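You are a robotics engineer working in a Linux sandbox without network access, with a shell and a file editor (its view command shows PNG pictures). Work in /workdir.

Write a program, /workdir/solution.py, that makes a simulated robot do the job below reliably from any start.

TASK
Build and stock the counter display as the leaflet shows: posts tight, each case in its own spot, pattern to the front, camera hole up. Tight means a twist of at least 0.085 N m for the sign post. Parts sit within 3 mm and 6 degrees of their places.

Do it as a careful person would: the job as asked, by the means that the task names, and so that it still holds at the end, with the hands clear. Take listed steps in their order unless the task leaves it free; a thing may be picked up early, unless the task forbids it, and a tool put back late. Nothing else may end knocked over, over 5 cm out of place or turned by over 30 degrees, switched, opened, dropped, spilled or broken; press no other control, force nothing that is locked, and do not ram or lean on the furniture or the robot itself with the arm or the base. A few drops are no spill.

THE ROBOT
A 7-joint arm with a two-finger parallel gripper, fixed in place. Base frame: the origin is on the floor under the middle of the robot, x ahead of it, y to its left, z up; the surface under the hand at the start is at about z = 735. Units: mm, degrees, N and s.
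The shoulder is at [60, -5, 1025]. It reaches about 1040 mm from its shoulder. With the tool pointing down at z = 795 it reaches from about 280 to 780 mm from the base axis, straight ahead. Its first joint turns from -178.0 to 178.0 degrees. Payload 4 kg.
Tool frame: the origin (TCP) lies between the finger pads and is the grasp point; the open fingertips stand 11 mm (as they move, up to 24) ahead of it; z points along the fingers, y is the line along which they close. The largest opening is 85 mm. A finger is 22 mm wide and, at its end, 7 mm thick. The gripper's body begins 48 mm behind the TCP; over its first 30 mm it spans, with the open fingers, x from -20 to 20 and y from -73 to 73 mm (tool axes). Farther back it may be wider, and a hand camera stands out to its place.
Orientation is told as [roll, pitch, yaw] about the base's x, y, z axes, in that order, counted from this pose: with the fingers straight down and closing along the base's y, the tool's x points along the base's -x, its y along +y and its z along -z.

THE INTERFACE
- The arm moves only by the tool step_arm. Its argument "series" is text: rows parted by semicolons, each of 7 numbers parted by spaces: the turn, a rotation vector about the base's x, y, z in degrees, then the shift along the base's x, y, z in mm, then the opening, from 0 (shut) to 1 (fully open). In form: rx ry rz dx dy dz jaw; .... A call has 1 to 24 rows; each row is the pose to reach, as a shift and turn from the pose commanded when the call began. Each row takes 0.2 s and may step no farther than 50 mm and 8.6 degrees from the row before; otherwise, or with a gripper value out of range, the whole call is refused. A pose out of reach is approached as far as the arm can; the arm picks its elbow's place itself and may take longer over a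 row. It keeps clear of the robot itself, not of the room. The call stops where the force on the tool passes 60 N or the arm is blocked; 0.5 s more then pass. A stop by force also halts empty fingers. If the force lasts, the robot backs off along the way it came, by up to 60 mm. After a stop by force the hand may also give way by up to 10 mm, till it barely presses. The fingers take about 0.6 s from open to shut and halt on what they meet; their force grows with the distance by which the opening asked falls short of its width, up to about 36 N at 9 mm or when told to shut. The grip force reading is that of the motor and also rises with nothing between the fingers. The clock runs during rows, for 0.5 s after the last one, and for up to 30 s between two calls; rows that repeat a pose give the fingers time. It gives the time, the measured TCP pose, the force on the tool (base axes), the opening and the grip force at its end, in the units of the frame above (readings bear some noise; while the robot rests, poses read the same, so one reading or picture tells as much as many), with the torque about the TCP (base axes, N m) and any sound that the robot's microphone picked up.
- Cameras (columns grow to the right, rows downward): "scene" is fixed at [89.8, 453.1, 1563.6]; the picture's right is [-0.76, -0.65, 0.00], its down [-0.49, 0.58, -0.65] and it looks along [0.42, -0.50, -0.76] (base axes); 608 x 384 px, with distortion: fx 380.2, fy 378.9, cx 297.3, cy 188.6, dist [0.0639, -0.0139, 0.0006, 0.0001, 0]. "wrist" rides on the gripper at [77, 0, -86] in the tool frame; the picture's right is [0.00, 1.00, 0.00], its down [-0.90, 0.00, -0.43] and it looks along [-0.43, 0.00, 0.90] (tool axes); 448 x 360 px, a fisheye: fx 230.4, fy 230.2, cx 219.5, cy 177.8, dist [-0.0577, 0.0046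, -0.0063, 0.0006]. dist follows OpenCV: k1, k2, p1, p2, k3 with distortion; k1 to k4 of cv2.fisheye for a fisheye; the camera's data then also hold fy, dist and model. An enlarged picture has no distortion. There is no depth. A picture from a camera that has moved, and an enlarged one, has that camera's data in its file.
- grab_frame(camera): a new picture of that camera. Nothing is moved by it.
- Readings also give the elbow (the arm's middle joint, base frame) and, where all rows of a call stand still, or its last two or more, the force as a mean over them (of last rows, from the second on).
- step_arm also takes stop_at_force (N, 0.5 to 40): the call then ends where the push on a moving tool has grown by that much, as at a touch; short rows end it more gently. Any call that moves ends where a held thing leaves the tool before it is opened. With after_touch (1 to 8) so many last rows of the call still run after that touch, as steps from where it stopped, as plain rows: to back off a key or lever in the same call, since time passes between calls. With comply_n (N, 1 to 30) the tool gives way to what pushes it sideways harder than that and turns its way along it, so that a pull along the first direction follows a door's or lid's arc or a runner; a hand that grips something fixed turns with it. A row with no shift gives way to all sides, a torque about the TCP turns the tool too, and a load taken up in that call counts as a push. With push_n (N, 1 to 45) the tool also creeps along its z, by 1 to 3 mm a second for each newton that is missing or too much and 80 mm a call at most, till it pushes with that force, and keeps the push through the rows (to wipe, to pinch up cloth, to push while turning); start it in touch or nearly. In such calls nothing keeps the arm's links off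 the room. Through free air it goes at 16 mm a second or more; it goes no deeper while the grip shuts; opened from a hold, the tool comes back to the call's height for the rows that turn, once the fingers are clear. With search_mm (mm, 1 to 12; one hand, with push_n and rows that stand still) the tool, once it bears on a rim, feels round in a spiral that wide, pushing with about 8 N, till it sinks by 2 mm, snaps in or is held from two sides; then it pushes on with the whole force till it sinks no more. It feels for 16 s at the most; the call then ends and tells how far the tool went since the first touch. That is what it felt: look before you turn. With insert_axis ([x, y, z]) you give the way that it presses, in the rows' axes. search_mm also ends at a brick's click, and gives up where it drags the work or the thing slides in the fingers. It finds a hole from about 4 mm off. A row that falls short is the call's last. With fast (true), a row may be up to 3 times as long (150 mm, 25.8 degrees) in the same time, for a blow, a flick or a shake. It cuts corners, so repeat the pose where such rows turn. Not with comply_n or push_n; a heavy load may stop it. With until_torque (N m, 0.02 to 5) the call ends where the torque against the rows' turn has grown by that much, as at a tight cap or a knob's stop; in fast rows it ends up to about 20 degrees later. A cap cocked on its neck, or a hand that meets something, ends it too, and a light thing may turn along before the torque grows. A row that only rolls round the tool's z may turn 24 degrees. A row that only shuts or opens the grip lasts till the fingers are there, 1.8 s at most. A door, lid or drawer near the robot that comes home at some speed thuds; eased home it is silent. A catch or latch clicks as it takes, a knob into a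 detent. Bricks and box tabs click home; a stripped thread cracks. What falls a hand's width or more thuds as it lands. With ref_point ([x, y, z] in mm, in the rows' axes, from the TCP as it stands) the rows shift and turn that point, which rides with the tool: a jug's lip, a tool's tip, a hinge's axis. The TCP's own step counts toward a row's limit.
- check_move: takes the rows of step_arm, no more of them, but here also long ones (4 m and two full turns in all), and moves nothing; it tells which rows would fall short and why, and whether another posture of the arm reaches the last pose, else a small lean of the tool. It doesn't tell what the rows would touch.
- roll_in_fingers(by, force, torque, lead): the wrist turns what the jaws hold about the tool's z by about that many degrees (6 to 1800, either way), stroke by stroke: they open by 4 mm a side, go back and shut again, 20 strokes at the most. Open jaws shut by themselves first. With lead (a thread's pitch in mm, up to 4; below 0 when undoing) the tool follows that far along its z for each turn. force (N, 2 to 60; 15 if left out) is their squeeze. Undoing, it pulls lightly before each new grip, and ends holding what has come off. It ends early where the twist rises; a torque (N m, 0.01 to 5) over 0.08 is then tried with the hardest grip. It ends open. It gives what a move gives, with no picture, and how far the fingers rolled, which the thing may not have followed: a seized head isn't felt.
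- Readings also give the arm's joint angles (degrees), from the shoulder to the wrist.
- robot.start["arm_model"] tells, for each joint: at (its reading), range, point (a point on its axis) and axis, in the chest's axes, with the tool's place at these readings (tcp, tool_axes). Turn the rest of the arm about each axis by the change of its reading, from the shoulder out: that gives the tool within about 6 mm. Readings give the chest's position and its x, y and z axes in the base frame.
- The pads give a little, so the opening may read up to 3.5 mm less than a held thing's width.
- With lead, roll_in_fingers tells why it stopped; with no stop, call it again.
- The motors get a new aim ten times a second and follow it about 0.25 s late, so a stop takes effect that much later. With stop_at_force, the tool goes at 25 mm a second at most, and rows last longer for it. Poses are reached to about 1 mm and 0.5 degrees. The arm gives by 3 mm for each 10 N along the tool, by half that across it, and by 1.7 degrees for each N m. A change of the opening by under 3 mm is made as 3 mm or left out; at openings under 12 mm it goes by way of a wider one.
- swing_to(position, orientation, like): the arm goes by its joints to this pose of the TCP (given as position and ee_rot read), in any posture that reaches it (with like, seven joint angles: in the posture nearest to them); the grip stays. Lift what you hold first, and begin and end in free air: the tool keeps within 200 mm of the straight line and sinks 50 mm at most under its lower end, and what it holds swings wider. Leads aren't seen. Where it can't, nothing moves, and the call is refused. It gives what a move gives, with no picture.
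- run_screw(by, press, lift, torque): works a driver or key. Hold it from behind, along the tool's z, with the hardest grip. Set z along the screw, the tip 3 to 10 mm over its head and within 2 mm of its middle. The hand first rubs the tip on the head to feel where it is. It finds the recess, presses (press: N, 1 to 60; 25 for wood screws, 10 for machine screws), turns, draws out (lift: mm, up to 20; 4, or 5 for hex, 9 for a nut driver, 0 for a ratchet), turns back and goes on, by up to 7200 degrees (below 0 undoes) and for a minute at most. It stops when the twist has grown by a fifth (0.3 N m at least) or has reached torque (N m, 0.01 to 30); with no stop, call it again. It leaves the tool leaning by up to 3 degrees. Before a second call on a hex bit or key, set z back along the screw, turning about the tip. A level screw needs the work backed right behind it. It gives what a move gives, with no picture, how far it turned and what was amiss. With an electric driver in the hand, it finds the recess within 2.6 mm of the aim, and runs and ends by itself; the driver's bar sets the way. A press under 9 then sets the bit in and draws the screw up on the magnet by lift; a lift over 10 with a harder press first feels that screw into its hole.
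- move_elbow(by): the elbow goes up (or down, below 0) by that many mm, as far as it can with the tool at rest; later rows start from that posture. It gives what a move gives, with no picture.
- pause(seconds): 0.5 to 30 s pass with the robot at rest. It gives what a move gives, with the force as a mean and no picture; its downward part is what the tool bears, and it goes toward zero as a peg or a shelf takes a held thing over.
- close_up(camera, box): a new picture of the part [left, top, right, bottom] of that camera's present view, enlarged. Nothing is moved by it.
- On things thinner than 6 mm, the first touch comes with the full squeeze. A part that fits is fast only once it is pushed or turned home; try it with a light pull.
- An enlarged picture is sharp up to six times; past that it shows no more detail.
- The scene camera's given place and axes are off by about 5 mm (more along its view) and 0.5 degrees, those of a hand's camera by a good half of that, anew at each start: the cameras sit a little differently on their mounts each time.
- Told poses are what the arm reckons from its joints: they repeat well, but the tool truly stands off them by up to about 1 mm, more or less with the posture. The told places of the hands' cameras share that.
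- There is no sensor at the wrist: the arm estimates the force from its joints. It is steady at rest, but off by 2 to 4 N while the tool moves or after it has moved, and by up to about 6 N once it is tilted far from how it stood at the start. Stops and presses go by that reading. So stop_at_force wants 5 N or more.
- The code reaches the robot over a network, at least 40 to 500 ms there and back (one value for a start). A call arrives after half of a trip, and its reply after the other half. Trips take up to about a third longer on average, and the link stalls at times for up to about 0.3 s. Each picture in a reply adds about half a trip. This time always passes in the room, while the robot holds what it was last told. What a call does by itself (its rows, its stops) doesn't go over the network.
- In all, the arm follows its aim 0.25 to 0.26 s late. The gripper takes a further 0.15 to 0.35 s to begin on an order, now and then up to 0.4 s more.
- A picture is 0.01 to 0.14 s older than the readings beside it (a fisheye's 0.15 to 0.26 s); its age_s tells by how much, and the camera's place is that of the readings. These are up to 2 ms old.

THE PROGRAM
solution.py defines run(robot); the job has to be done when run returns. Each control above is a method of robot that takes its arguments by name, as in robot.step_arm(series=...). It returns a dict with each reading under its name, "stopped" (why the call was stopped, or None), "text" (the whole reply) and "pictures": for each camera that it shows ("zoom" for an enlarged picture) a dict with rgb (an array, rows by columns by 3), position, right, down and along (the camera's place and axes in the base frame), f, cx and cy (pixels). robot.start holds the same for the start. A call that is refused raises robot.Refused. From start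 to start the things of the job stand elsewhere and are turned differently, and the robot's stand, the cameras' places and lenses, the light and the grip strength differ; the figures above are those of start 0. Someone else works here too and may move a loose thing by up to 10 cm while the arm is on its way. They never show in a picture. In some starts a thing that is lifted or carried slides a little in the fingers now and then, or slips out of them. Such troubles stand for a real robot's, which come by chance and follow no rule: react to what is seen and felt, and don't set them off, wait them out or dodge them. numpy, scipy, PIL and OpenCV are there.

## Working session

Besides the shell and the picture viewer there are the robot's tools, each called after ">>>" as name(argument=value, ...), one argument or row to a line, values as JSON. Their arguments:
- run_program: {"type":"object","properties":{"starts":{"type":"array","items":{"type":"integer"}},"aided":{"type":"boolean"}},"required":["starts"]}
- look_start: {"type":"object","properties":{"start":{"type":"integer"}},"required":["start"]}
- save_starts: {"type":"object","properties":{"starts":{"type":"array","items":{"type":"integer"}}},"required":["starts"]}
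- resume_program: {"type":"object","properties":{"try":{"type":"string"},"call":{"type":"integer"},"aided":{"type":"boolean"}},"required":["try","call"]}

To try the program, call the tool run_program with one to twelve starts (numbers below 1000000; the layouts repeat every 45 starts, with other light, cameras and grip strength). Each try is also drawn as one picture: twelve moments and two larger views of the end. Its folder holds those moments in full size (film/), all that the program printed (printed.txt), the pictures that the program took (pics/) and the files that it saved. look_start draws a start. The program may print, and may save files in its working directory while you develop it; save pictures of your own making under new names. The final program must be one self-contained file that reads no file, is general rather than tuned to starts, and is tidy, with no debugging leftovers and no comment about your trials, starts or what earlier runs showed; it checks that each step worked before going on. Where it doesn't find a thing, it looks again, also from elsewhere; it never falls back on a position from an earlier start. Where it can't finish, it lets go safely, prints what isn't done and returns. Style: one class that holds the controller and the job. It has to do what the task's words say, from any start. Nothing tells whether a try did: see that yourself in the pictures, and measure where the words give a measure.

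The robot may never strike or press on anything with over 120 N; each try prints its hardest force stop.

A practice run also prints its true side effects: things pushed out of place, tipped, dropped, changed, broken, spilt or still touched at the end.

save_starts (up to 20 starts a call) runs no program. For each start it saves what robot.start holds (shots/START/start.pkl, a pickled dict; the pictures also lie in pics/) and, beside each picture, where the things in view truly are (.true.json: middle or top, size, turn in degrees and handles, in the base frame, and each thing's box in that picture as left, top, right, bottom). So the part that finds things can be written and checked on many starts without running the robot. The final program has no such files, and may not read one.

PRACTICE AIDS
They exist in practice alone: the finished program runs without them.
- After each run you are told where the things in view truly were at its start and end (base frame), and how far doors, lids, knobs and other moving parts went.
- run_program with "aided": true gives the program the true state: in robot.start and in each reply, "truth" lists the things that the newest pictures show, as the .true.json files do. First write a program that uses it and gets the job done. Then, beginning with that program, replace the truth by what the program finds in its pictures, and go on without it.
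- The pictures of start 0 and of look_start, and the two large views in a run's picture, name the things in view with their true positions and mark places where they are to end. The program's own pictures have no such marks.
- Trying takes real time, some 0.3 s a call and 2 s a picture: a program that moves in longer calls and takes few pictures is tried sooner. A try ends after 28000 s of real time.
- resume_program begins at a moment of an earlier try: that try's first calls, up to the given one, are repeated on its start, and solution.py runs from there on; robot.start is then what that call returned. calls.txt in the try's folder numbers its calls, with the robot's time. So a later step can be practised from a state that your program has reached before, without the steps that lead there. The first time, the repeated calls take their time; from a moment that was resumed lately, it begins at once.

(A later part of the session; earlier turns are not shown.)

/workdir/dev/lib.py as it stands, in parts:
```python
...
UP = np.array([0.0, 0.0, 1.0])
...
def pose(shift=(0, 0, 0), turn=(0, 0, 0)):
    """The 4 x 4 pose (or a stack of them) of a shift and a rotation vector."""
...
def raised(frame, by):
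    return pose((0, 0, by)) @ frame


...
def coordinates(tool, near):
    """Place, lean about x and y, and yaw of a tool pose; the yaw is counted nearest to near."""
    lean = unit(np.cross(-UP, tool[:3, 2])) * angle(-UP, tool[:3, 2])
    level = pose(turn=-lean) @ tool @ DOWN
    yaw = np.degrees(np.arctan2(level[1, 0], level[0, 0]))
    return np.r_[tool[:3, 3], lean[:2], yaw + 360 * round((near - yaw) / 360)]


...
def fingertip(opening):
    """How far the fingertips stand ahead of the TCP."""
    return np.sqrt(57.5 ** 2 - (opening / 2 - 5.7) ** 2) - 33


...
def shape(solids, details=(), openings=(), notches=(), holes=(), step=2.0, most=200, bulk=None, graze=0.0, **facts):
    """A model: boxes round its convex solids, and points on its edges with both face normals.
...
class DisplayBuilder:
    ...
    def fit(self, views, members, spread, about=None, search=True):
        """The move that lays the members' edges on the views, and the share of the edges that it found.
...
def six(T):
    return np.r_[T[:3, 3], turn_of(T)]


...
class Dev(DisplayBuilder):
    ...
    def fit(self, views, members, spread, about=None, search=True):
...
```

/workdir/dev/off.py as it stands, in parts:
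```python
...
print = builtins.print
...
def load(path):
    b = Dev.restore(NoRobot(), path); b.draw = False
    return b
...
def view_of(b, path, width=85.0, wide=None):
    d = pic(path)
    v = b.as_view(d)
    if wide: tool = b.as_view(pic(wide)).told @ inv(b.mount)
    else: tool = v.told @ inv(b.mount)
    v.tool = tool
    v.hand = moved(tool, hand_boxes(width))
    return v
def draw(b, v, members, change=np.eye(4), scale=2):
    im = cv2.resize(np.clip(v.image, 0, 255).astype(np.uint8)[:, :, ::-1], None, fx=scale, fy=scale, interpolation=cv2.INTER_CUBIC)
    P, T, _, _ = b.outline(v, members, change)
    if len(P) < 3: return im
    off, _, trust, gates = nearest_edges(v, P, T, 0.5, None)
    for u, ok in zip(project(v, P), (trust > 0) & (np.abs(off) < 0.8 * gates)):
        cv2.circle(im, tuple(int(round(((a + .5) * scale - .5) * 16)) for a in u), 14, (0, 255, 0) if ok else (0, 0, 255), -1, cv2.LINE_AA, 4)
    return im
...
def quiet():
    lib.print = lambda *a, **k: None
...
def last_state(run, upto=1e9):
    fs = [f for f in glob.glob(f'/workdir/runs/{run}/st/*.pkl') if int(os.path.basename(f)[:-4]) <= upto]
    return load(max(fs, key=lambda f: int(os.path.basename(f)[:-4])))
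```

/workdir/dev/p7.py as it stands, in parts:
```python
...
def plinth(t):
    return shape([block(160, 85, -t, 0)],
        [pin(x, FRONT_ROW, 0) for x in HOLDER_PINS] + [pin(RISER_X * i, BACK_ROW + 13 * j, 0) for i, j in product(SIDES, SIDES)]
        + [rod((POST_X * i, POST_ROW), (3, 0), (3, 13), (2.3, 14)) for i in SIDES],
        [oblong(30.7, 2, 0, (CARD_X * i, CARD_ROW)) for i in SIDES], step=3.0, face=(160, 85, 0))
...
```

View /workdir/tmp/m.png

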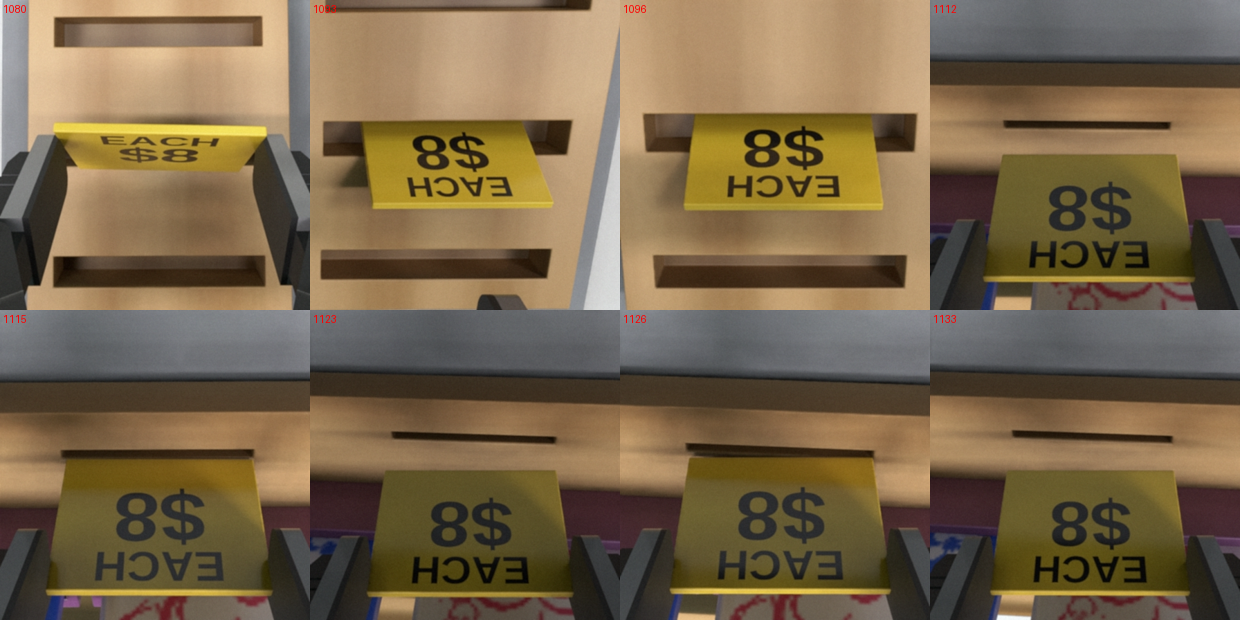

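```bash
cd /workdir; awk '$1>=1050 && $1<=1082' runs/063_start113/moves.txt | cut -c1-175; grep -A12 "=== step 18 card yellow install" runs/057_start113/log.txt | cut -c1-170
```

```text
1050 step_arm 2497.7 [299.6, 343.5, 855.5] [-0.1, -16.8, 45.4] [-0.3, -0.5, 1.3] 59.9 [47.3, 23.0, -13.2, 124.1, 28.6, 19.2, 140.7] 8.432 -8.273 0.095 171.742 -89.753 22.842 0
1051 step_arm 2499.3 [299.6, 343.8, 830.6] [-0.1, -16.6, 45.9] [0.3, -1.5, 1.7] 59.9 [50.6, 26.3, -8.9, 125.7, 32.2, 14.1, 137.4] 0.005 0.130 0.225 -0.158 0.247 -25.058 0.682 
1052 close_up None None None None None None  1
1053 grab_frame None None None None None None  1
1054 step_arm 2502.3 [299.6, 343.5, 814.4] [0.0, -19.0, 44.9] [-0.4, -1.1, 1.3] 59.9 [59.7, 27.9, 2.1, 129.1, 36.2, 5.5, 131.3] 1.640 -1.867 -0.900 -0.191 -0.133 -16.236 0.682
1055 close_up None None None None None None  1
1056 grab_frame None None None None None None  1
1057 step_arm 2504.9 [299.7, 344.0, 821.0] [0.0, -19.0, 44.8] [-0.6, -0.6, 1.3] 59.9 [58.3, 27.0, 0.2, 128.6, 35.9, 7.2, 131.8] -0.163 -0.263 0.051 0.098 0.347 6.523 0.682 3
1058 step_arm 2507.4 [299.6, 343.7, 814.0] [-0.3, -19.5, 45.2] [-0.8, 0.0, 4.4] 59.9 [61.6, 28.0, 4.2, 129.5, 37.0, 4.5, 130.4] 0.000 0.000 0.151 0.236 -0.301 -8.072 0.682 8
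1059 step_arm 2509.8 [299.6, 343.8, 814.0] [-0.4, -19.3, 45.2] [-0.5, -2.2, 6.3] 59.9 [61.2, 28.0, 3.6, 129.3, 37.2, 5.0, 130.2] -0.000 -0.000 -0.151 -0.165 -0.139 -1.108 0.68
1060 step_arm 2511.5 [299.6, 343.9, 814.0] [-0.5, -19.2, 45.3] [-0.5, -0.4, 1.4] 59.9 [61.1, 28.0, 3.4, 129.2, 37.4, 5.2, 130.0] 0.000 0.000 0.000 -0.092 -0.059 -12.094 0.682 
1061 step_arm 2512.9 [299.9, 343.8, 815.0] [0.0, -18.8, 44.7] [-0.4, -0.2, 1.3] 59.9 [59.0, 27.9, 1.2, 128.8, 37.0, 6.2, 130.5] 0.030 0.213 -0.185 0.098 -0.053 0.923 0.682 3
1062 step_arm 2514.4 [297.7, 345.5, 830.1] [-3.6, -19.1, 46.0] [-0.4, 0.6, 1.2] 59.9 [64.2, 25.9, 3.5, 127.5, 37.1, 11.4, 128.6] -2.150 -2.519 0.259 -2.121 1.971 15.348 0.682 
1063 close_up None None None None None None  1
1064 grab_frame None None None None None None  1
1065 step_arm 2517.4 [297.3, 345.8, 814.9] [-3.5, -20.6, 46.4] [-0.6, -1.2, 5.8] 59.9 [71.2, 28.4, 12.4, 130.0, 40.4, 4.1, 124.7] 1.059 -0.919 0.212 -0.274 0.279 -16.478 0.682
1066 close_up None None None None None None  1
1067 grab_frame None None None None None None  1
1068 step_arm 2520.0 [297.6, 346.0, 818.4] [-3.6, -20.4, 46.1] [0.1, -0.9, 1.4] 59.9 [70.4, 27.8, 11.1, 129.5, 40.1, 5.6, 124.7] -0.043 0.087 -0.147 0.507 0.408 5.176 0.682 3
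1069 step_arm 2522.4 [298.5, 346.9, 814.6] [-3.4, -20.6, 46.3] [-1.3, -3.6, 8.8] 59.9 [70.8, 28.5, 12.1, 129.8, 40.7, 4.1, 124.5] 0.000 0.000 0.188 0.192 0.356 -6.325 0.682 8
1070 step_arm 2525.0 [297.8, 344.9, 814.7] [-3.3, -20.7, 46.1] [0.2, -2.1, 2.3] 59.9 [71.4, 28.4, 12.9, 130.3, 41.0, 3.6, 123.8] -0.000 -0.000 -0.000 -0.710 -0.794 -2.526 0.68
1071 step_arm 2527.4 [298.1, 345.4, 829.4] [-3.3, -20.8, 46.1] [-0.3, -1.4, -0.2] 59.9 [68.2, 25.9, 8.5, 129.4, 40.4, 7.5, 125.0] -0.000 -0.000 -0.000 0.000 0.000 15.000 0.682
1072 step_arm 2528.9 [297.8, 346.3, 830.1] [-3.7, -20.4, 46.2] [-0.1, -1.6, -0.1] 59.9 [67.5, 25.9, 7.2, 128.7, 40.0, 8.9, 125.3] -0.316 0.091 0.082 -0.293 0.810 0.176 0.682 3
1073 close_up None None None None None None  1
1074 grab_frame None None None None None None  1
1075 step_arm 2531.9 [297.9, 346.2, 814.4] [-3.3, -21.9, 46.0] [1.0, -1.1, 5.3] 59.9 [75.1, 28.8, 17.3, 131.3, 42.2, 0.9, 121.9] 0.989 -0.840 0.106 -0.003 0.079 -16.929 0.682 
1076 close_up None None None None None None  1
1077 grab_frame None None None None None None  1
1078 step_arm 2534.5 [298.1, 347.2, 817.8] [-3.6, -21.5, 46.7] [-0.6, -1.5, 0.7] 59.9 [73.2, 28.1, 14.7, 130.5, 42.4, 3.0, 122.5] -0.359 -0.079 0.183 0.267 0.836 5.011 0.682 3
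1079 step_arm 2536.9 [297.9, 346.6, 814.3] [-3.3, -21.7, 46.1] [-0.6, -2.3, 8.6] 59.9 [74.4, 28.8, 16.5, 131.1, 42.5, 1.3, 121.9] -0.000 -0.000 -0.406 0.202 -0.057 -6.379 0.68
1080 step_arm 2539.5 [299.5, 347.5, 814.2] [-3.1, -21.9, 46.0] [-0.5, -1.0, 2.2] 59.9 [74.5, 28.9, 16.8, 131.0, 42.8, 0.9, 121.6] 0.000 0.000 0.000 0.457 0.253 -2.874 0.682 8
1081 step_arm 2541.9 [300.0, 348.2, 828.7] [-3.2, -22.0, 46.0] [-0.4, -1.7, 0.9] 59.9 [71.0, 26.2, 12.1, 130.1, 42.7, 5.0, 122.3] 0.000 -0.000 0.000 0.000 0.000 15.000 0.682 8
1082 step_arm 2543.4 [298.1, 346.5, 829.4] [-3.5, -21.6, 46.1] [-0.2, -0.8, 0.9] 59.9 [70.8, 26.0, 11.3, 130.0, 42.5, 6.0, 122.3] -0.498 -0.074 0.145 -1.831 -1.160 0.211 0.682
=== step 18 card yellow install
   [1068] fit#510 tray 0.92 d=[ 1.16 -0.7   0.01 -0.   -0.   -0.17] -> [618.82 136.89 756.39  -0.01  -0.   -45.27]
   [1069] fit#511 card 0.99 d=[-0.78  0.44 -0.38 -0.67 -0.01  0.19] -> [526.59 124.05 746.01  -0.65   0.25 -45.09]
  take card yellow hold [-0.   -5.59 51.49 17.   -0.   90.  ] cost 9.9  tool [523.06 120.54 797.57  11.52 -11.57  44.91] j (array([   8.4 ,   35.88,    0.  ,  113.7 ,    
  sank, left -0.3 F [-0.5, -1.0, 0.6]
  taken width 59.9 force [-0.3, -0.2, 0.5] [23.5, 32.5, 21.3, 113.0, -44.8, 30.7, -103.4]
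   [1085] fit#512 card 0.98 d=[-1.11  0.22  0.19 -0.35 -0.02  0.17] -> [304.22 346.05 777.89  -0.9   -2.7  -43.72]
   [1086] fit#513 plinth 0.77 d=[-0.14 -0.76  0.12 -0.   -0.    0.07] -> [405.69 341.63 758.5   -0.01  -0.   -43.9 ]
   [1086] fit#514 slot 0.88 d=[-0.21  0.25  0.   -0.   -0.    0.08] -> [304.52 344.96 758.5   -0.01  -0.   -43.82]
  lined up card end [ 0.18 -0.    3.07 -0.   -3.    0.  ] grip [ 0.16 -6.99 51.39 16.86 -0.35 90.12] [59.1, 26.1, -1.5, 126.0, 32.8, 14.2, 135.6]
   [1088] fit#515 card 0.95 d=[-0.4   0.18  0.34 -0.15 -0.01 -0.04] -> [305.4  345.72 762.15  -0.94  -2.54 -43.63]
   [1089] fit#516 plinth 0.77 d=[ 0.01  0.24  0.31 -0.   -0.    0.02] -> [405.86 341.79 758.69  -0.01  -0.   -43.88]
   [1089] fit#517 slot 0.86 d=[-0.08  0.22  0.   -0.   -0.    0.03] -> [304.79 345.31 758.69  -0.01  -0.   -43.77]
```

```bash
cd /workdir/dev; ls ../runs/063_start113/st; cat > t75.py <<'E'
from off import *
quiet()
run='063_start113'
fs = sorted(glob.glob(f'/workdir/runs/{run}/pics/*.png'), key=lambda f:int(os.path.basename(f).split('_')[0]))
looks = [int(l.split()[0]) for l in open(f'/workdir/runs/{run}/calls.txt') if ('close_up' in l or 'grab_frame' in l) and int(l.split()[0]) > 996]
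P = dict(zip(looks, fs))
b = load(sorted(glob.glob(f'/workdir/runs/{run}/st/*.pkl'), key=lambda f:int(os.path.basename(f)[:-4]))[1])
card = b.steps[18].part; b.held = None
views = [view_of(b, P[c]) for c in (1037, 1034)]
start = pose((156.14, 624.87, 749.49), (-22.57, 9.36, -44.38))
ims=[]
for t in (0, -3, -6, 3):
    card.pose = start @ pose((0,0,20)) @ pose(turn=(t,0,0)) @ pose((0,0,-20))
    ch, sh = b.fit(views, [card], (2,2,2,4,1,2), about=card.pose @ pose((0,0,30)))
    print(t, '%.2f' % sh, six(inv(b.rack.pose) @ ch @ card.pose))
    if t == 0: ims += [cv2.resize(draw(b, v, [card], ch), (420,420)) for v in views]
v = view_of(b, P[1052], 60.0)
card.pose = pose((303.32, 347.86, 777.08), (-0.07, 0.13, -44.16)); b.held = card
ims.append(cv2.resize(draw(b, v, [card]), (420,420)))
pads = v.tool @ pose((fingertip(60) - 8) * UP); known = card.pose
for sw in (-6,-3,0,3,6):
  for dz in (-3,0,3):
    card.pose = raised(pads @ pose(turn=(0, sw, 0)) @ inv(pads) @ known, dz)
    ch, sh = b.fit([v], [card], (2,.3,3.5,1,1.7,.4), pads)
    print(sw, dz, '%.2f' % sh, coordinates(inv(ch @ card.pose) @ v.tool, 0))
cv2.imwrite('/workdir/tmp/m.png', np.hstack(ims))
E
python t75.py
```

```text
1071.pkl
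1081.pkl
1090.pkl
1099.pkl
1109.pkl
1121.pkl
1166.pkl
1204.pkl
1245.pkl
1252.pkl
997.pkl
0 0.86 [ -2.17  71.09 -16.74 -26.72  -0.32  -0.13]
-3 0.89 [ -2.12  70.47 -16.87 -27.9   -0.44  -0.22]
-6 0.93 [ -2.07  69.72 -16.95 -29.32  -0.52  -0.3 ]
3 0.84 [ -2.24  72.17 -16.4  -24.64  -0.03   0.06]
-6 -3 0.52 [-0.13 -3.57 52.11 12.02 -0.54 89.97]
-6 0 0.53 [-0.15 -3.53 52.08 11.84 -0.53 89.98]
-6 3 0.53 [-0.17 -3.39 51.97 11.58 -0.53 89.99]
-3 -3 0.85 [-0.24 -2.74 50.85 18.2  -0.11 90.11]
-3 0 0.85 [-0.24 -2.76 50.85 18.2  -0.11 90.11]
-3 3 0.86 [-0.25 -2.81 50.87 18.23 -0.12 90.1 ]
0 -3 0.81 [-0.19 -4.1  51.52 19.1  -0.19 90.04]
0 0 0.85 [-0.2  -4.06 51.5  19.09 -0.19 90.04]
0 3 0.84 [-0.21 -4.05 51.48 19.09 -0.2  90.04]
3 -3 0.85 [-0.13 -5.4  52.13 19.93 -0.25 90.  ]
3 0 0.82 [-0.14 -5.3  52.07 19.9  -0.24 90.01]
3 3 0.81 [-0.15 -5.14 51.98 19.84 -0.25 90.01]
6 -3 0.84 [-0.11 -7.16 52.91 21.   -0.34 89.95]
6 0 0.86 [-0.11 -6.76 52.7  20.82 -0.3  89.97]
6 3 0.83 [-0.13 -6.54 52.59 20.72 -0.29 89.99]
```

View /workdir/tmp/m.png

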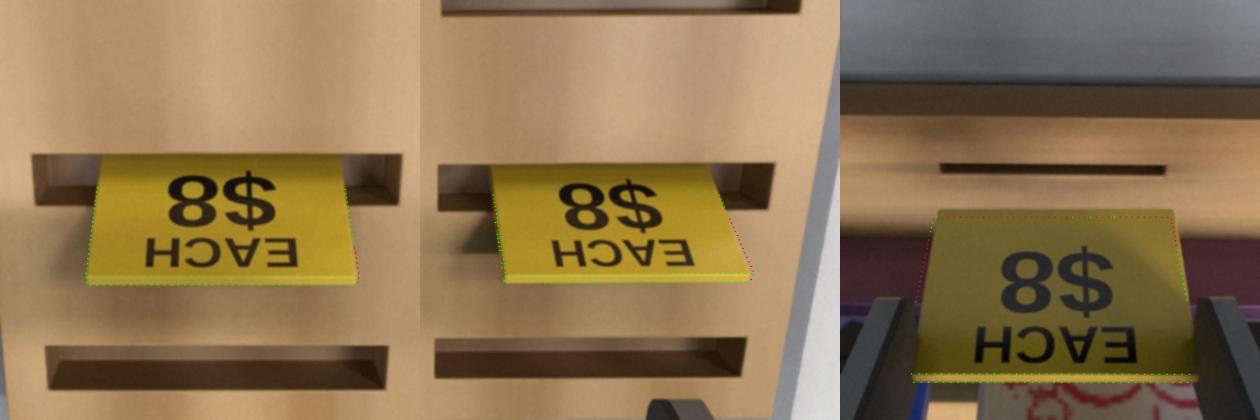

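```bash
cd /workdir/dev; python - <<'E'
from off import *
for run, c in (('057_start113', 45), ('057_start113', 800), ('057_start113', 2000), ('062_start102', 45), ('062_start102', 1192), ('062_start99', 45), ('062_start99', 1100)):
    b = last_state(run, c)
    print(run, c, 'deck %.1f' % b.deck, 'plinth %.1f' % b.plinth.pose[2,3], 'rack %.1f' % b.rack.pose[2,3], 'tray %.1f' % b.tray.pose[2,3], b.rack.shape.corners[0], b.plinth.shape.corners[0])
E
grep -h "fit#.* rack" ../runs/062_start102/log.txt | cut -c1-130 | head -8;  grep -h "fit#.* case" ../runs/062_start102/log.txt | cut -c1-130 | head -1; sed -n '/def edge_score/,$p' src/c_vision.py
```

```text
057_start113 45 deck 758.4 plinth 758.4 rack 761.4 tray 756.4 [ -54. -145.  -21.] [-160.  -85.  -18.]
057_start113 800 deck 758.4 plinth 758.1 rack 762.0 tray 756.7 [ -54. -145.  -21.] [-160.  -85.  -18.]
057_start113 2000 deck 758.4 plinth 758.3 rack 763.7 tray 756.3 [ -54. -145.  -21.] [-160.  -85.  -18.]
062_start102 45 deck 758.4 plinth 758.4 rack 761.4 tray 756.4 [ -54. -145.  -21.] [-160.  -85.  -18.]
062_start102 1192 deck 758.4 plinth 758.4 rack 764.6 tray 756.7 [ -54. -145.  -21.] [-160.  -85.  -18.]
062_start99 45 deck 757.7 plinth 757.7 rack 760.7 tray 755.7 [ -54. -145.  -21.] [-160.  -85.  -18.]
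062_start99 1100 deck 757.7 plinth 757.8 rack 763.2 tray 755.6 [ -54. -145.  -21.] [-160.  -85.  -18.]
   [23] fit#25 rack+ 0.54 d=[-9.93  1.42 -0.63  0.15  0.08  1.79] -> [196.6  696.44 761.37   0.17   0.01 -44.27]
   [23] fit#26 rack+ 0.52 d=[-10.17   1.49  -0.59   0.01  -0.11   1.29] -> [160.49 661.96 761.41  -0.04  -0.11 -44.77]
   [23] fit#27 rack+ 0.55 d=[-4.56  0.97  1.7  -0.04 -0.08  1.95] -> [128.   622.87 763.7   -0.07  -0.06 -44.11]
   [23] fit#28 rack+ 0.55 d=[-4.63  0.83  1.81 -0.15  0.41  1.74] -> [ 91.85 588.13 763.81   0.02   0.45 -44.32]
   [23] fit#29 rack+ 0.51 d=[-3.56  0.78  1.85 -0.27  0.48  1.59] -> [ 56.55 552.63 763.85  -0.07   0.56 -44.47]
   [23] fit#30 rack+ 0.49 d=[-1.6   0.79  5.09 -0.29  0.61  1.42] -> [ 21.92 516.53 767.09  -0.03   0.69 -44.64]
   [23] fit#31 rack+ 0.55 d=[-3.24 -9.52 -4.07  0.17  0.21 -2.39] -> [160.5  662.49 757.93   0.24   0.14 -44.51]
   [23] fit#32 rack+ 0.55 d=[ -1.03 -10.63   1.44  -0.03  -0.02  -1.95] -> [127.86 623.1  763.44  -0.04  -0.   -44.07]
   [520] fit#233 case 0.82 d=[ 0.65  0.66  0.3  -0.32  0.01  0.  ] -> [ 53.27 660.87 747.17   1.6   -0.65 -45.08]
def edge_score(view, points, tangents, frame, spread, colour):
    """A function that tells how well each of many moves, in units of the spread, puts the points on edges."""
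    points, tangents = points[::len(points) // 350 + 1], tangents[::len(points) // 350 + 1]
    pixels = project(view, points)
    along = unit(project(view, points + 0.05 * tangents) - pixels)
    layers = np.rint(np.arctan2(along[:, 1], along[:, 0]) * 8 / np.pi).astype(int) % 8
    motion = np.array([project(view, apply(frame @ pose(step[:3], step[3:]) @ inv(frame), points)) - pixels
                       for step in np.diag(spread) / 10]) * 10
    scale = np.sqrt((motion ** 2).sum(axis=(0, 2)).mean())
    counts = importance(dot(motion, along[:, ::-1] * (1, -1)).T, np.full(len(points), 0.01 / len(points)))

    def score(tries, width):
        maps = edge_maps(view, 2 ** int(np.clip(np.log2(0.4 * width * scale), 0, 4)), colour)
        at = np.clip(np.rint(pixels + np.tensordot(tries, motion, 1)), 0, np.array(maps.shape[:0:-1]) - 1).astype(int)
        return maps[layers, at[..., 1], at[..., 0]] @ counts

    return score


def wide_step(scores):
    """The move that scores best, out of many tried in ever narrower clouds."""
    chance, best = np.random.default_rng(0), np.zeros((1, 6))
    for width in (1.3, 0.6, 0.3, 0.15, 0.07):
        tries = np.vstack([best, best[chance.integers(len(best), size=1500)] + width * chance.normal(size=(1500, 6))])
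        merit = np.mean([score(tries, width) for score in scores], 0) - 0.003 * dot(tries, tries)
        best = tries[np.argsort(-merit)[:int(200 * width)]]
    return best[0]
```

```bash
cd /workdir/dev; ls; wc -l src/*; cat mk.sh fin.sh
```

```text
__pycache__
e1.py
e10.py
e11.py
e12.py
e13.py
e14.py
e15.py
e16.py
e17.py
e18.py
e19.py
e2.py
e20.py
e3.py
e4.py
e5.py
e6.py
e7.py
e8.py
e9.py
ef.py
ex.py
fin.sh
go.sh
he0.pkl
kin.py
lg.sh
lib.py
m1.py
m2.py
m3.py
m4.py
m5.py
mk.sh
mont.py
off.py
p1.py
p15a.py
p16a.py
p16b.py
p16c.py
p16d.py
p2.py
p3.py
p4.py
p5.py
p6.py
p7.py
p8.py
solution_v055.py
src
src_bak13
src_bak14
src_bak15
sub.py
t1.py
t10.py
t11.py
t12.py
t13.py
t14.py
t15.py
t16.py
t17.py
t18.py
t19.py
t2.py
t20.py
t21.py
t22.py
t23.py
t24.py
t25.py
t26.py
t27.py
t28.py
t29.py
t3.py
t30.py
t31.py
t32.py
t33.py
t34.py
t35.py
t36.py
t37.py
t38.py
t39.py
t4.py
t40.py
t41.py
t42.py
t43.py
t44.py
t45.py
t46.py
t47.py
t48.py
t49.py
t5.py
t50.py
t51.py
t52.py
t53.py
t54.py
t55.py
t6.py
t60.py
t61.py
t62.py
t63.py
t7.py
t70.py
t71.py
t72.py
t73.py
t74.py
t75.py
t8.py
t9.py
tmp47.txt
tools.py
   167 src/a_geom.py
   164 src/b_shapes.py
   195 src/c_vision.py
   128 src/d_job.py
   389 src/e_class.py
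   285 src/f_1find.py
   212 src/f_2plan.py
   345 src/f_3act.py
   100 src/f_4job.py
   191 src/harness.py
    10 src/main_all.py
    17 src/main_collect.py
    15 src/main_drop.py
     4 src/main_final.py
    26 src/main_flat.py
    20 src/main_flat2.py
    23 src/main_photo.py
    16 src/main_post.py
    34 src/main_post2.py
     6 src/main_prep.py
    36 src/main_probe.py
    14 src/main_res.py
    13 src/main_sel.py
    13 src/main_steps.py
    28 src/main_trim.py
    27 src/main_win.py
    46 src/main_win2.py
    21 src/main_x.py
  2545 total
#!/bin/sh
# usage: mk.sh main.py  -> solution.py
cd /workdir/dev/src
cat a_geom.py b_shapes.py c_vision.py d_job.py e_class.py f_*.py harness.py > ../lib.py 2>/dev/null
[ -n "$1" ] && cat ../lib.py $1 > /workdir/solution.py
python -c "import ast;ast.parse(open('/workdir/solution.py').read())"
#!/bin/bash
cd /workdir/dev/src
python - <<'P'
r = lambda f: open(f).read().strip('\n')
top = '\n\n\n'.join(r(f) for f in ('a_geom.py', 'b_shapes.py', 'c_vision.py', 'd_job.py'))
cls = '\n\n'.join(r(f) for f in ('e_class.py', 'f_1find.py', 'f_2plan.py', 'f_3act.py', 'f_4job.py'))
open('/workdir/solution.py', 'w').write(top + '\n\n\n' + cls + '\n\n\n' + r('main_final.py') + '\n')
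P
```

```bash
cd /workdir/dev; cat src/f_4job.py
```

```text
    # ------------------------------------------------------------ the whole job

    def install(self, step):
        """Does one step of the leaflet, or what is left of it."""
        if step.part is None or step.part.carrier is not self.plinth:
            if self.held is None:
                self.fetch(step)
            self.set_down(step)
        if step.kind == 'post':
            self.screw(step)
        if step.kind == 'case':
            self.straighten(step)
        step.done = True

    def recover(self, trouble):
        """Gets the hand free after something has gone wrong, and finds the stand that may have been moved."""
        if self.held is None:
            self.set_jaws(self.reading['grip_width'] + LET_GO)
            self.withdraw()
        else:
            self.move(raised(self.tool, 15), 3.0)
        self.raise_elbow(anyway='falls short' in trouble)
        for stand in (self.plinth, self.tray, self.rack):
            if stand is not None and (stand.kind in trouble or stand is self.plinth and 'tight' in trouble):
                self.find_again(stand)

    def attempt(self, step, action, stake=1):
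        """Runs an action for a step, at the cost of some of the step's tries if it goes wrong."""
        try:
            action(step)
        except TROUBLES as trouble:
            print(f'{step.kind}: {trouble}')
            step.tries -= stake
            with suppress(*TROUBLES):
                self.recover(str(trouble))

    def track_down(self, step):
        """Finds a step's lost part. If it is not in its seat, it may have upset others as it fell."""
        self.find_lost(step.part)
        if not self.sits(step):
            step.done, self.upset = False, True

    def check(self, step):
        top = apply(step.part.pose, step.part.shape.face[2] * UP)
        self.travel(self.vantage(top, 200, subject=step.part))
        self.inspect(step)
        if step.kind == 'case':
            self.straighten(step)

    def review(self):
        """Looks again at each part on the display, but for those that are vouched for by a part which they carry."""
        self.upset, self.reviewed = False, True
        for step in reversed(self.steps):
            if step.done and not any(on is step for other in self.steps if other.done for on in other.on):
                self.attempt(step, self.check)

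    def put_back(self):
        """Lets go of a part that cannot be fitted, where it was taken from."""
        with suppress(RuntimeError):
            self.park()
        if self.held is not None:
            with suppress(RuntimeError):
                self.sink(raised(self.tool, -400), 20.0, 6)
                self.let_go()
                self.withdraw()

    def work(self):
        """Does the steps in their order. Lost parts are tracked down first, and the display is reviewed last."""
        while True:
            open_steps = [step for step in self.steps if step.tries > 0]
            lost = [step for step in open_steps if step.part is not None and step.part.lost]
            ready = [step for step in open_steps
                     if not step.done and all(on.done and not on.part.lost for on in step.on)]
            if lost:
                self.attempt(lost[0], self.track_down, 3)
            elif self.held is not None and (self.parking or not ready or ready[0].part is not self.held):
                self.put_back()
                if self.held is not None:
                    return
            elif ready and not self.upset:
                self.attempt(ready[0], self.install)
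                self.reviewed = False
            elif self.upset or not self.reviewed:
                self.review()
            else:
                return

    def build(self):
        """Does the whole job, takes the hand away and tells what is not done."""
        try:
            self.start_up()
            self.survey(self.complete)
            self.work()
        except TROUBLES as trouble:
            print(trouble)
        with suppress(RuntimeError):
            self.withdraw()
        undone = [f'step {number} ({step.kind})' for number, step in enumerate(self.steps, 1)
                  if not step.done or step.part.lost]
        print('Not done: ' + ', '.join(undone) if undone else 'The display is built and stocked.')
```

```bash
cd /workdir/dev; cat src/f_3act.py
```

```text
    # ------------------------------------------------------------ taking and setting down

    def candidates(self, step):
        """The known parts that would do for a step."""
        taken = [other.part for other in self.steps if other is not step]
        return [part for part in self.parts if part.kind == step.kind and part.colour == step.colour
                and not any(part is other for other in taken)]

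    def choose(self, step):
        """The part that a step has begun with, or else the easiest to take. It is searched for if none is known."""
        if not self.survey(lambda: bool(self.candidates(step))):
            step.part = self.new_part(step.kind, step.colour, self.seat(step))
            step.part.lost = True
            self.parts.append(step.part)
            raise RuntimeError('the part was not found')
        parts = [part for part in self.candidates(step) if part is step.part] or self.candidates(step)
        return min(parts, key=lambda part: self.best_grip(step, part).cost
                   + 0.01 * norm((part.pose - self.seat(step))[:2, 3]))

    def close_up_of(self, part):
        return self.close_view(apply(part.pose, part.shape.corners), 16)

    def look_round(self, part):
        """Brings a part's stand and the loose parts near it up to date. Tells whether the part is still known."""
        view = self.wide_view()
        if part.carrier is not None:
            self.look_at_stand(part.carrier, [view])
        self.find_loose(view, part.pose[:3, 3], 160)
        return any(part is other for other in self.parts)

    def clear_above(self, tool, least=0.0):
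        """The pose raised by at least so much, and farther if the wide open hand needs it."""
        tools = pose(np.outer(np.arange(least, 330, 10), UP)) @ tool
        return tools[np.argmax(clearance(tools, hand_boxes(FULL_OPENING), self.obstacles()) > 8)]

    def perch(self, tool):
        """The nearest pose that leaves the open hand clear and is well within the arm's reach."""
        tools = np.array([self.clear_above(other) for other in self.outward(tool, both_ways(15, 30, 45, 60))])
        return tools[np.argmin(np.maximum(self.posture(tools)[1], 0.8))]

    def fetch(self, step):
        """Takes the part for a step and lifts it clear. A loose part is measured from two sides first."""
        replanned = False
        for _ in range(8):
            part = self.choose(step)
            plan, views = self.best_grip(step, part), []
            if plan.cost > 3 * HARD:
                step.part, part.lost = part, True
                self.drag(part)
                continue
            above = self.perch(plan.tool @ pose(-(HANDLING[part.kind].depth + 55) * UP))
            if part.carrier is None:
                sides = np.array([self.perch(pose(above[:3, 1] * 60 * side) @ above) for side in SIDES])
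                self.travel(sides[np.argmin(sides[:, 2, 3] + 100 * self.posture(sides)[1])])
                views.append(self.close_up_of(part))
            self.travel(above)
            count = len(self.parts)
            if not self.look_round(part):
                if part is step.part and len(self.parts) < count:
                    self.parts.append(part)
                    part.lost = True
                    raise RuntimeError('the part is not where it was left')
                continue
            step.part = part
            views.insert(0, self.close_up_of(part))
            if part.pose[2, 2] < 0.85 and part.kind != 'post' and not replanned:
                self.refit(part, views, end_for_end(part.shape, [part.pose]), FALLEN_ROUNDS[1:])
            least = FAIR_FIT - 0.03 * (TRIES - step.tries) if part.carrier is None else GOOD_FIT
            if not self.measure(part, views, SPREADS[part.kind], least=least):
                part.lost = True
                raise RuntimeError('the part was not seen from close by')
            self.settle(part)
            expected, plan = plan.tool, self.best_grip(step, part)
            replanned = norm((expected - plan.tool)[:3, 3]) > 30 or norm(turn_of(plan.tool @ inv(expected))) > 20
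            if not replanned and plan.cost < 3 * HARD:
                self.take(part, plan)
                if not plan.parks:
                    return
                self.park()
        raise RuntimeError('the part could not be taken')

    def drag(self, part):
        """Drags a part out of a tight place, and finds it again."""
        way = self.best_drag(part)
        self.set_jaws(DRAG_OPENING)
        self.travel(raised(way[0], 5) @ pose(-40 * UP))
        self.move(raised(way[0], 5), 5.0)
        self.sink(raised(way[0], -6), 1.0, 5)
        pressed = self.tool @ inv(way[0])
        for corner in way[1:]:
            if self.slide(raised(corner, pressed[2, 3] - 2.5), 4.0, stop_at_force=14):
                break
        part.pose, part.lost = pose((self.tool - way[0])[:3, 3] * (1, 1, 0)) @ part.pose, True
        self.move(raised(self.tool, 7), 3.0)
        self.move(self.tool @ pose(-40 * UP), 5.0)
        self.find_lost(part)

    def take(self, part, plan):
        rule = HANDLING[part.kind]
        self.misses.append(plan.tool)
        self.set_jaws(plan.width + 13)
        side = max(AXES @ part.pose[:3, :3].T, key=lambda normal: normal @ plan.tool[:3, 1])
        above = pose(unit(UP - side * side[2]) * (rule.depth + 6)) @ plan.tool
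        self.move(raised(above, max(8.0, (self.tool - above)[2, 3] - 30)))
        self.trim(above)
        if self.sink(raised(plan.tool, -plan.deeper), 3.0, 8) > 1.5 + 1.5 * plan.deeper:
            raise RuntimeError('the fingers met something')
        self.set_jaws(plan.width - rule.squeeze)
        if not plan.width - 4.5 < self.reading['grip_width'] < plan.width + plan.slack:
            raise RuntimeError('the fingers did not close on the part')
        self.held, self.width, part.carrier = part, max(plan.width, self.reading['grip_width']), None
        self.spare_place = plan.end if plan.parks else part.pose
        self.parking, self.misses = plan.parks, []
        miss = inv(self.tool) @ part.pose @ plan.hold
        self.grip = pose(miss[:3, 3] * (1, 0, 1), turn_of(miss) * (0, 1, 0)) @ inv(plan.hold)
        self.move(raised(self.tool, 26 + rule.sag), 3.0)

    def park(self):
        """Sets the held part down away from its seat, by touch."""
        part, place, above = self.held, self.spare_place, 26 + HANDLING[self.held.kind].sag
        for nudge in NUDGES:
            self.travel(raised(place, above) @ inv(self.grip))
            part.pose = self.tool @ self.grip
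            with suppress(RuntimeError):
                self.find_grip([self.close_up_of(part)])
            if part.kind in PINCHES and self.rack is not None:
                place = self.spare_place = self.follow_rack(place)
            if self.astray(raised(place, above)) > 12:
                continue
            tool = pose((*nudge, 0)) @ place @ inv(self.grip)
            self.trim(raised(tool, 22))
            if self.sink(raised(tool, -14), 1.5, 6) < (28 if part.kind in (*LOOSE, 'post') else 20):
                self.let_go()
                part.pose, part.parked = place, part.parked + 1
                self.move(self.tool @ pose(-18 * UP), 3.0)
                return self.withdraw()
        raise RuntimeError('the part could not be set down')

    def follow_rack(self, place):
        """Brings a place up to date if it is in a slot of the rack, which may have been moved."""
        slot = inv(self.rack.pose) @ place
        if (np.abs(slot[:3, 3] + RACK_DEPTH * UP) < (*self.rack.shape.face[:2], 5)).all():
            if not self.measure(self.rack, [self.wide_view()], STAND_SPREAD):
                self.find_again(self.rack)
        return self.rack.pose @ slot

    def find_grip(self, views):
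        """Finds how the part sits in the fingers. The farther it seems to have slid, the better it has to fit."""
        part, rule = self.held, HANDLING[self.held.kind]
        known, pads = part.pose, self.tool @ pose((fingertip(self.width) - rule.depth / 2) * UP)
        tries = [(0, 0, (1, 0.3, 3, rule.wobble, 0.1, rule.wobble))]
        lever, down = apply(inv(pads) @ known, part.shape.corners.mean(0)), -pads[2, :3]
        hanging = np.degrees(np.arctan2(down[0], down[2]) - np.arctan2(lever[0], lever[2]))
        tries += [(drop, swing, (rule.sway, 0.3, 3.5, max(rule.wobble, 1), 1.7, rule.wobble)) for drop, swing in SLIDES
                  if drop < rule.depth and min(hanging, -7) - 4 < swing < max(hanging, 7) + 4]
        best, best_share, bar = known, 0.0, 0.0
        for number, (drop, swing, spread) in enumerate(tries):
            part.pose = raised(pads @ pose(turn=(0, swing, 0)) @ inv(pads) @ known, -drop)
            change, share = self.fit(views, [part], spread, pads)
            slid = inv(pads) @ change @ part.pose @ inv(known) @ pads
            merit = share - 0.06 * (number > 0) - 0.005 * (norm(slid[:3, 3]) + norm(turn_of(slid)))
            if merit > bar:
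                best, best_share, bar = change @ part.pose, share, merit
            if bar > 0.72:
                break
        if best_share < 0.5:
            part.pose, self.parking = known, self.parking or part.kind in LOOSE
            raise RuntimeError('the part was not seen in the hand')
        part.pose, self.grip = best, inv(self.tool) @ best

    def look_at_hand(self, step, earlier=()):
        """Measures how the part sits in the fingers and, in the same pictures, the display. Gives the close-ups.

        Earlier close-ups have the part in the same place before another background, and so tell the two apart.
        """
        part, rule = self.held, HANDLING[self.held.kind]
        part.pose = self.tool @ self.grip
        corners = apply(part.pose, part.shape.corners)
        views = [self.close_view(np.vstack([corners, apply(self.seat(step), ring(35, 0))]))]
        if rule.aside:
            feet = corners[part.shape.corners[:, 2] < 1]
            views.append(self.close_view(feet[np.argsort(apply(inv(self.tool), feet)[:, 0])[-2:]]))
        for view in earlier:
            carried = self.tool @ inv(view.tool)
            view.tool, view.camera, view.hand = self.tool, carried @ view.camera, moved(carried, view.hand)
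        self.find_grip([*views, *earlier])
        self.look_at_stand(self.plinth, [self.wide_view(), views[0]])
        for on in step.on:
            seen = on.kind == 'post' or self.measure(on.part, views, (0.5, 0.5, 0.01, 0.01, 0.01, 0.5), search=False)
            if on.kind == 'holder' and not seen and not self.measure(on.part, views, SEATED):
                on.part.lost = True
                raise RuntimeError('the holder was not seen')
        return views

    def look_at_stand(self, stand, views):
        self.lay_level(stand)
        if not self.measure(stand, views, STAND_SPREAD):
            raise RuntimeError(f'the {stand.kind} was not seen')

    def look_at_posts(self, posts):
        """Measures the tip of the post under the camera, which is far nearer to the hand than the plinth is."""
        tips = [apply(post.pose, ring(8, SHOULDER + 10)) for post in posts]
        view = self.close_view(max(tips, key=lambda tip: apply(inv(self.tool), tip)[0, 0]))
        change, share = self.fit([view], posts, (1.5, 1.5, 0.3, 0.01, 0.01, 0.01))
        for post in posts if share >= GOOD_FIT else ():
            self.shift(post, change)

    def astray(self, place):
        """How far any corner of the held part is from where it would be at a place."""
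        return np.abs(apply(self.held.pose - place, self.held.shape.corners)).max()

    def line_up(self, step):
        """Brings the held part to a little above its seat and measures it. Gives the placing and the close-ups."""
        rule, views = HANDLING[step.kind], []
        for _ in range(4):
            cost, placing = self.best_placing(step, self.held, inv(self.grip), self.width)
            if cost > 3 * HARD:
                self.parking = True
                raise RuntimeError('the part cannot be fitted as it is held')
            waiting = pose((0, -rule.aside, 12 + rule.sag)) @ placing.enter
            self.travel(self.seat(step) @ waiting @ inv(self.grip))
            views = self.look_at_hand(step)
            if self.astray(self.seat(step) @ waiting) < 7:
                if step.kind == 'sign':
                    self.look_at_posts([on.part for on in step.on])
                return placing, views
        raise RuntimeError('the part would not line up')

    def insert(self, goal, depth):
        """Lowers the held part so deep into its seat, and tells if it went in. A case that jams is eased round."""
        left, play = self.sink(goal, 1.2, 6), min(0.6 * depth, HANDLING[self.held.kind].play)
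        if self.held.kind == 'case' and play <= left < depth - 1:
            felt = self.send(np.zeros((2, 3)), np.zeros((2, 3)), push_n=6, search_mm=3, insert_axis=[0, 0, -1])
            left = (self.tool - goal)[2, 3] if not felt or 'sank' in felt else left
        return left < play and (self.held.kind != 'card' or self.holds_still())

    def holds_still(self):
        """Looks whether the held part sits in the fingers as it did, as a light grip gives way where it catches."""
        known = self.held.pose = self.tool @ self.grip
        self.find_grip([self.close_up_of(self.held)])
        return self.astray(known) < 4

    def set_down(self, step):
        """Lowers the held part into its seat, a little to one side or another if it catches, and lets go."""
        for nudge in NUDGES:
            placing, views = self.line_up(step)
            enter, end = pose((*nudge, 2.5)) @ placing.enter, pose((*nudge, 0)) @ placing.end
            self.move(raised(self.seat(step) @ enter @ inv(self.grip), 1.5))
            self.look_at_hand(step, views)
            if self.astray(self.seat(step) @ enter) > 7:
                continue
            self.trim(self.seat(step) @ enter @ inv(self.grip))
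            if self.insert(self.seat(step) @ end @ inv(self.grip), (placing.enter - placing.end)[2, 3]):
                break
            self.move(raised(self.seat(step) @ enter @ inv(self.grip), 2), 2.0)
        else:
            raise RuntimeError('the part did not go in')
        self.let_go()
        step.part.pose, step.part.lost, step.turned = self.seat(step), True, 0.0
        step.part.carrier = self.plinth
        if step.kind != 'post':
            self.withdraw()
            self.inspect(step)

    def screw(self, step):
        """Lines the hand up with a post that stands on its stud, and turns the post until it is tight."""
        step.part.lost = True
        middle = apply(step.part.pose, (SHOULDER - HANDLING['post'].depth + 4 + fingertip(14)) * UP)
        tool = tool_pose((*middle, 0, 0, self.here()[5]))
        if norm(self.tool[:3, 3] - middle) > 8:
            self.travel(raised(tool, 70))
            self.set_jaws(30)
        self.trim(tool)
        for _ in range(6):
            stop = self.command('roll_in_fingers', by=720, force=60, torque=TIGHT, lead=PITCH)
            step.turned += abs(self.reading['fingers rolled'])
            if stop and 'torque asked' not in stop:
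                break
            if stop and (step.turned > 1000 or abs(self.reading['fingers rolled']) < 15):
                self.opening = self.reading['grip_width']
                self.withdraw()
                return self.inspect(step)
        raise RuntimeError('the post did not get tight')

    def let_go(self):
        self.held.pose = self.tool @ self.grip
        self.held = None
        self.set_jaws(self.width + LET_GO)

    def withdraw(self):
        """Rises until the hand is free, and opens it wide."""
        self.move(raised(self.tool, 22), 3.0)
        self.move(self.clear_above(self.tool, 25))
        self.set_jaws(FULL_OPENING)

    def sits(self, step):
        """Whether the foot of a step's part is in its seat, whichever way round it fits."""
        part, seat = step.part, self.seat(step)
        feet = part.shape.corners[part.shape.corners[:, 2] < 1]
        for turn in HANDLING[step.kind].turns:
            turned = part.pose @ pose(turn=turn * UP)
            off = np.abs(apply(inv(seat) @ turned, feet) - feet)
            if off.max() < 7.0 and (off[:, 2].max() < 3.8 or step.kind == 'post'):
                part.pose, part.carrier = turned if off.max() < 3.8 and step.kind != 'post' else seat, self.plinth
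                return True
        return False

    def inspect(self, step):
        """Looks whether a step's part sits in its seat: from where the hand is, and if in doubt from other sides."""
        part, used, views = step.part, [], []
        tipping = SPREADS[part.kind][3] if part.kind in ('case', 'card') else 0.0
        spreads = np.add(SEATED, (0, 0, 0, tipping, 0, 0)), np.maximum(SPREADS[part.kind], (2, 2, 5, 0, 0, 0))
        least = SURE_FIT if part.kind == 'card' else GOOD_FIT
        part.lost = True
        self.look_at_stand(self.plinth, [self.wide_view()])
        for repeat in range(3):
            if repeat:
                part.pose = self.seat(step)
                self.travel(self.vantage(apply(part.pose, part.shape.face[2] * UP), 220, used, subject=part))
            used.append(self.tool)
            views = [self.close_up_of(part), *views[:1]]
            if self.measure(part, views, *spreads, least=least) and self.sits(step):
                part.lost = False
                return
        raise RuntimeError('the part does not sit right')

    def straighten(self, step):
        """A case tips forward in its holder. Rocking it back sets its foot to the front wall, and it stays upright."""
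        case, seat = step.part, self.seat(step)
        if apply(inv(self.plinth.pose @ step.seat) @ case.pose, case.shape.face[2] / 2 * UP)[1] > -2.2:
            return
        opening, height = 36.0, case.shape.face[2] - 10
        tools = np.array([[seat @ pose((0, face - 11, height + fingertip(opening)), yaw * UP) @ DOWN
                           for yaw in (90, 270)] for face in (-23, 8)])
        costs = sum(self.difficulty(pair, opening, case) for pair in tools)
        costs += 0.01 * np.abs(self.posture(tools[0])[0][:, 6] - self.reading['joint angles'][6])
        free, pushed = tools[:, costs.argmin()]
        self.set_jaws(opening)
        self.travel(raised(free, 25))
        self.trim(free)
        self.move(pushed, 2.5)
        self.move(free, 2.0)
        case.pose = seat @ pose((0, -0.8, 0), (1, 0, 0))
        self.withdraw()
        self.inspect(step)
```

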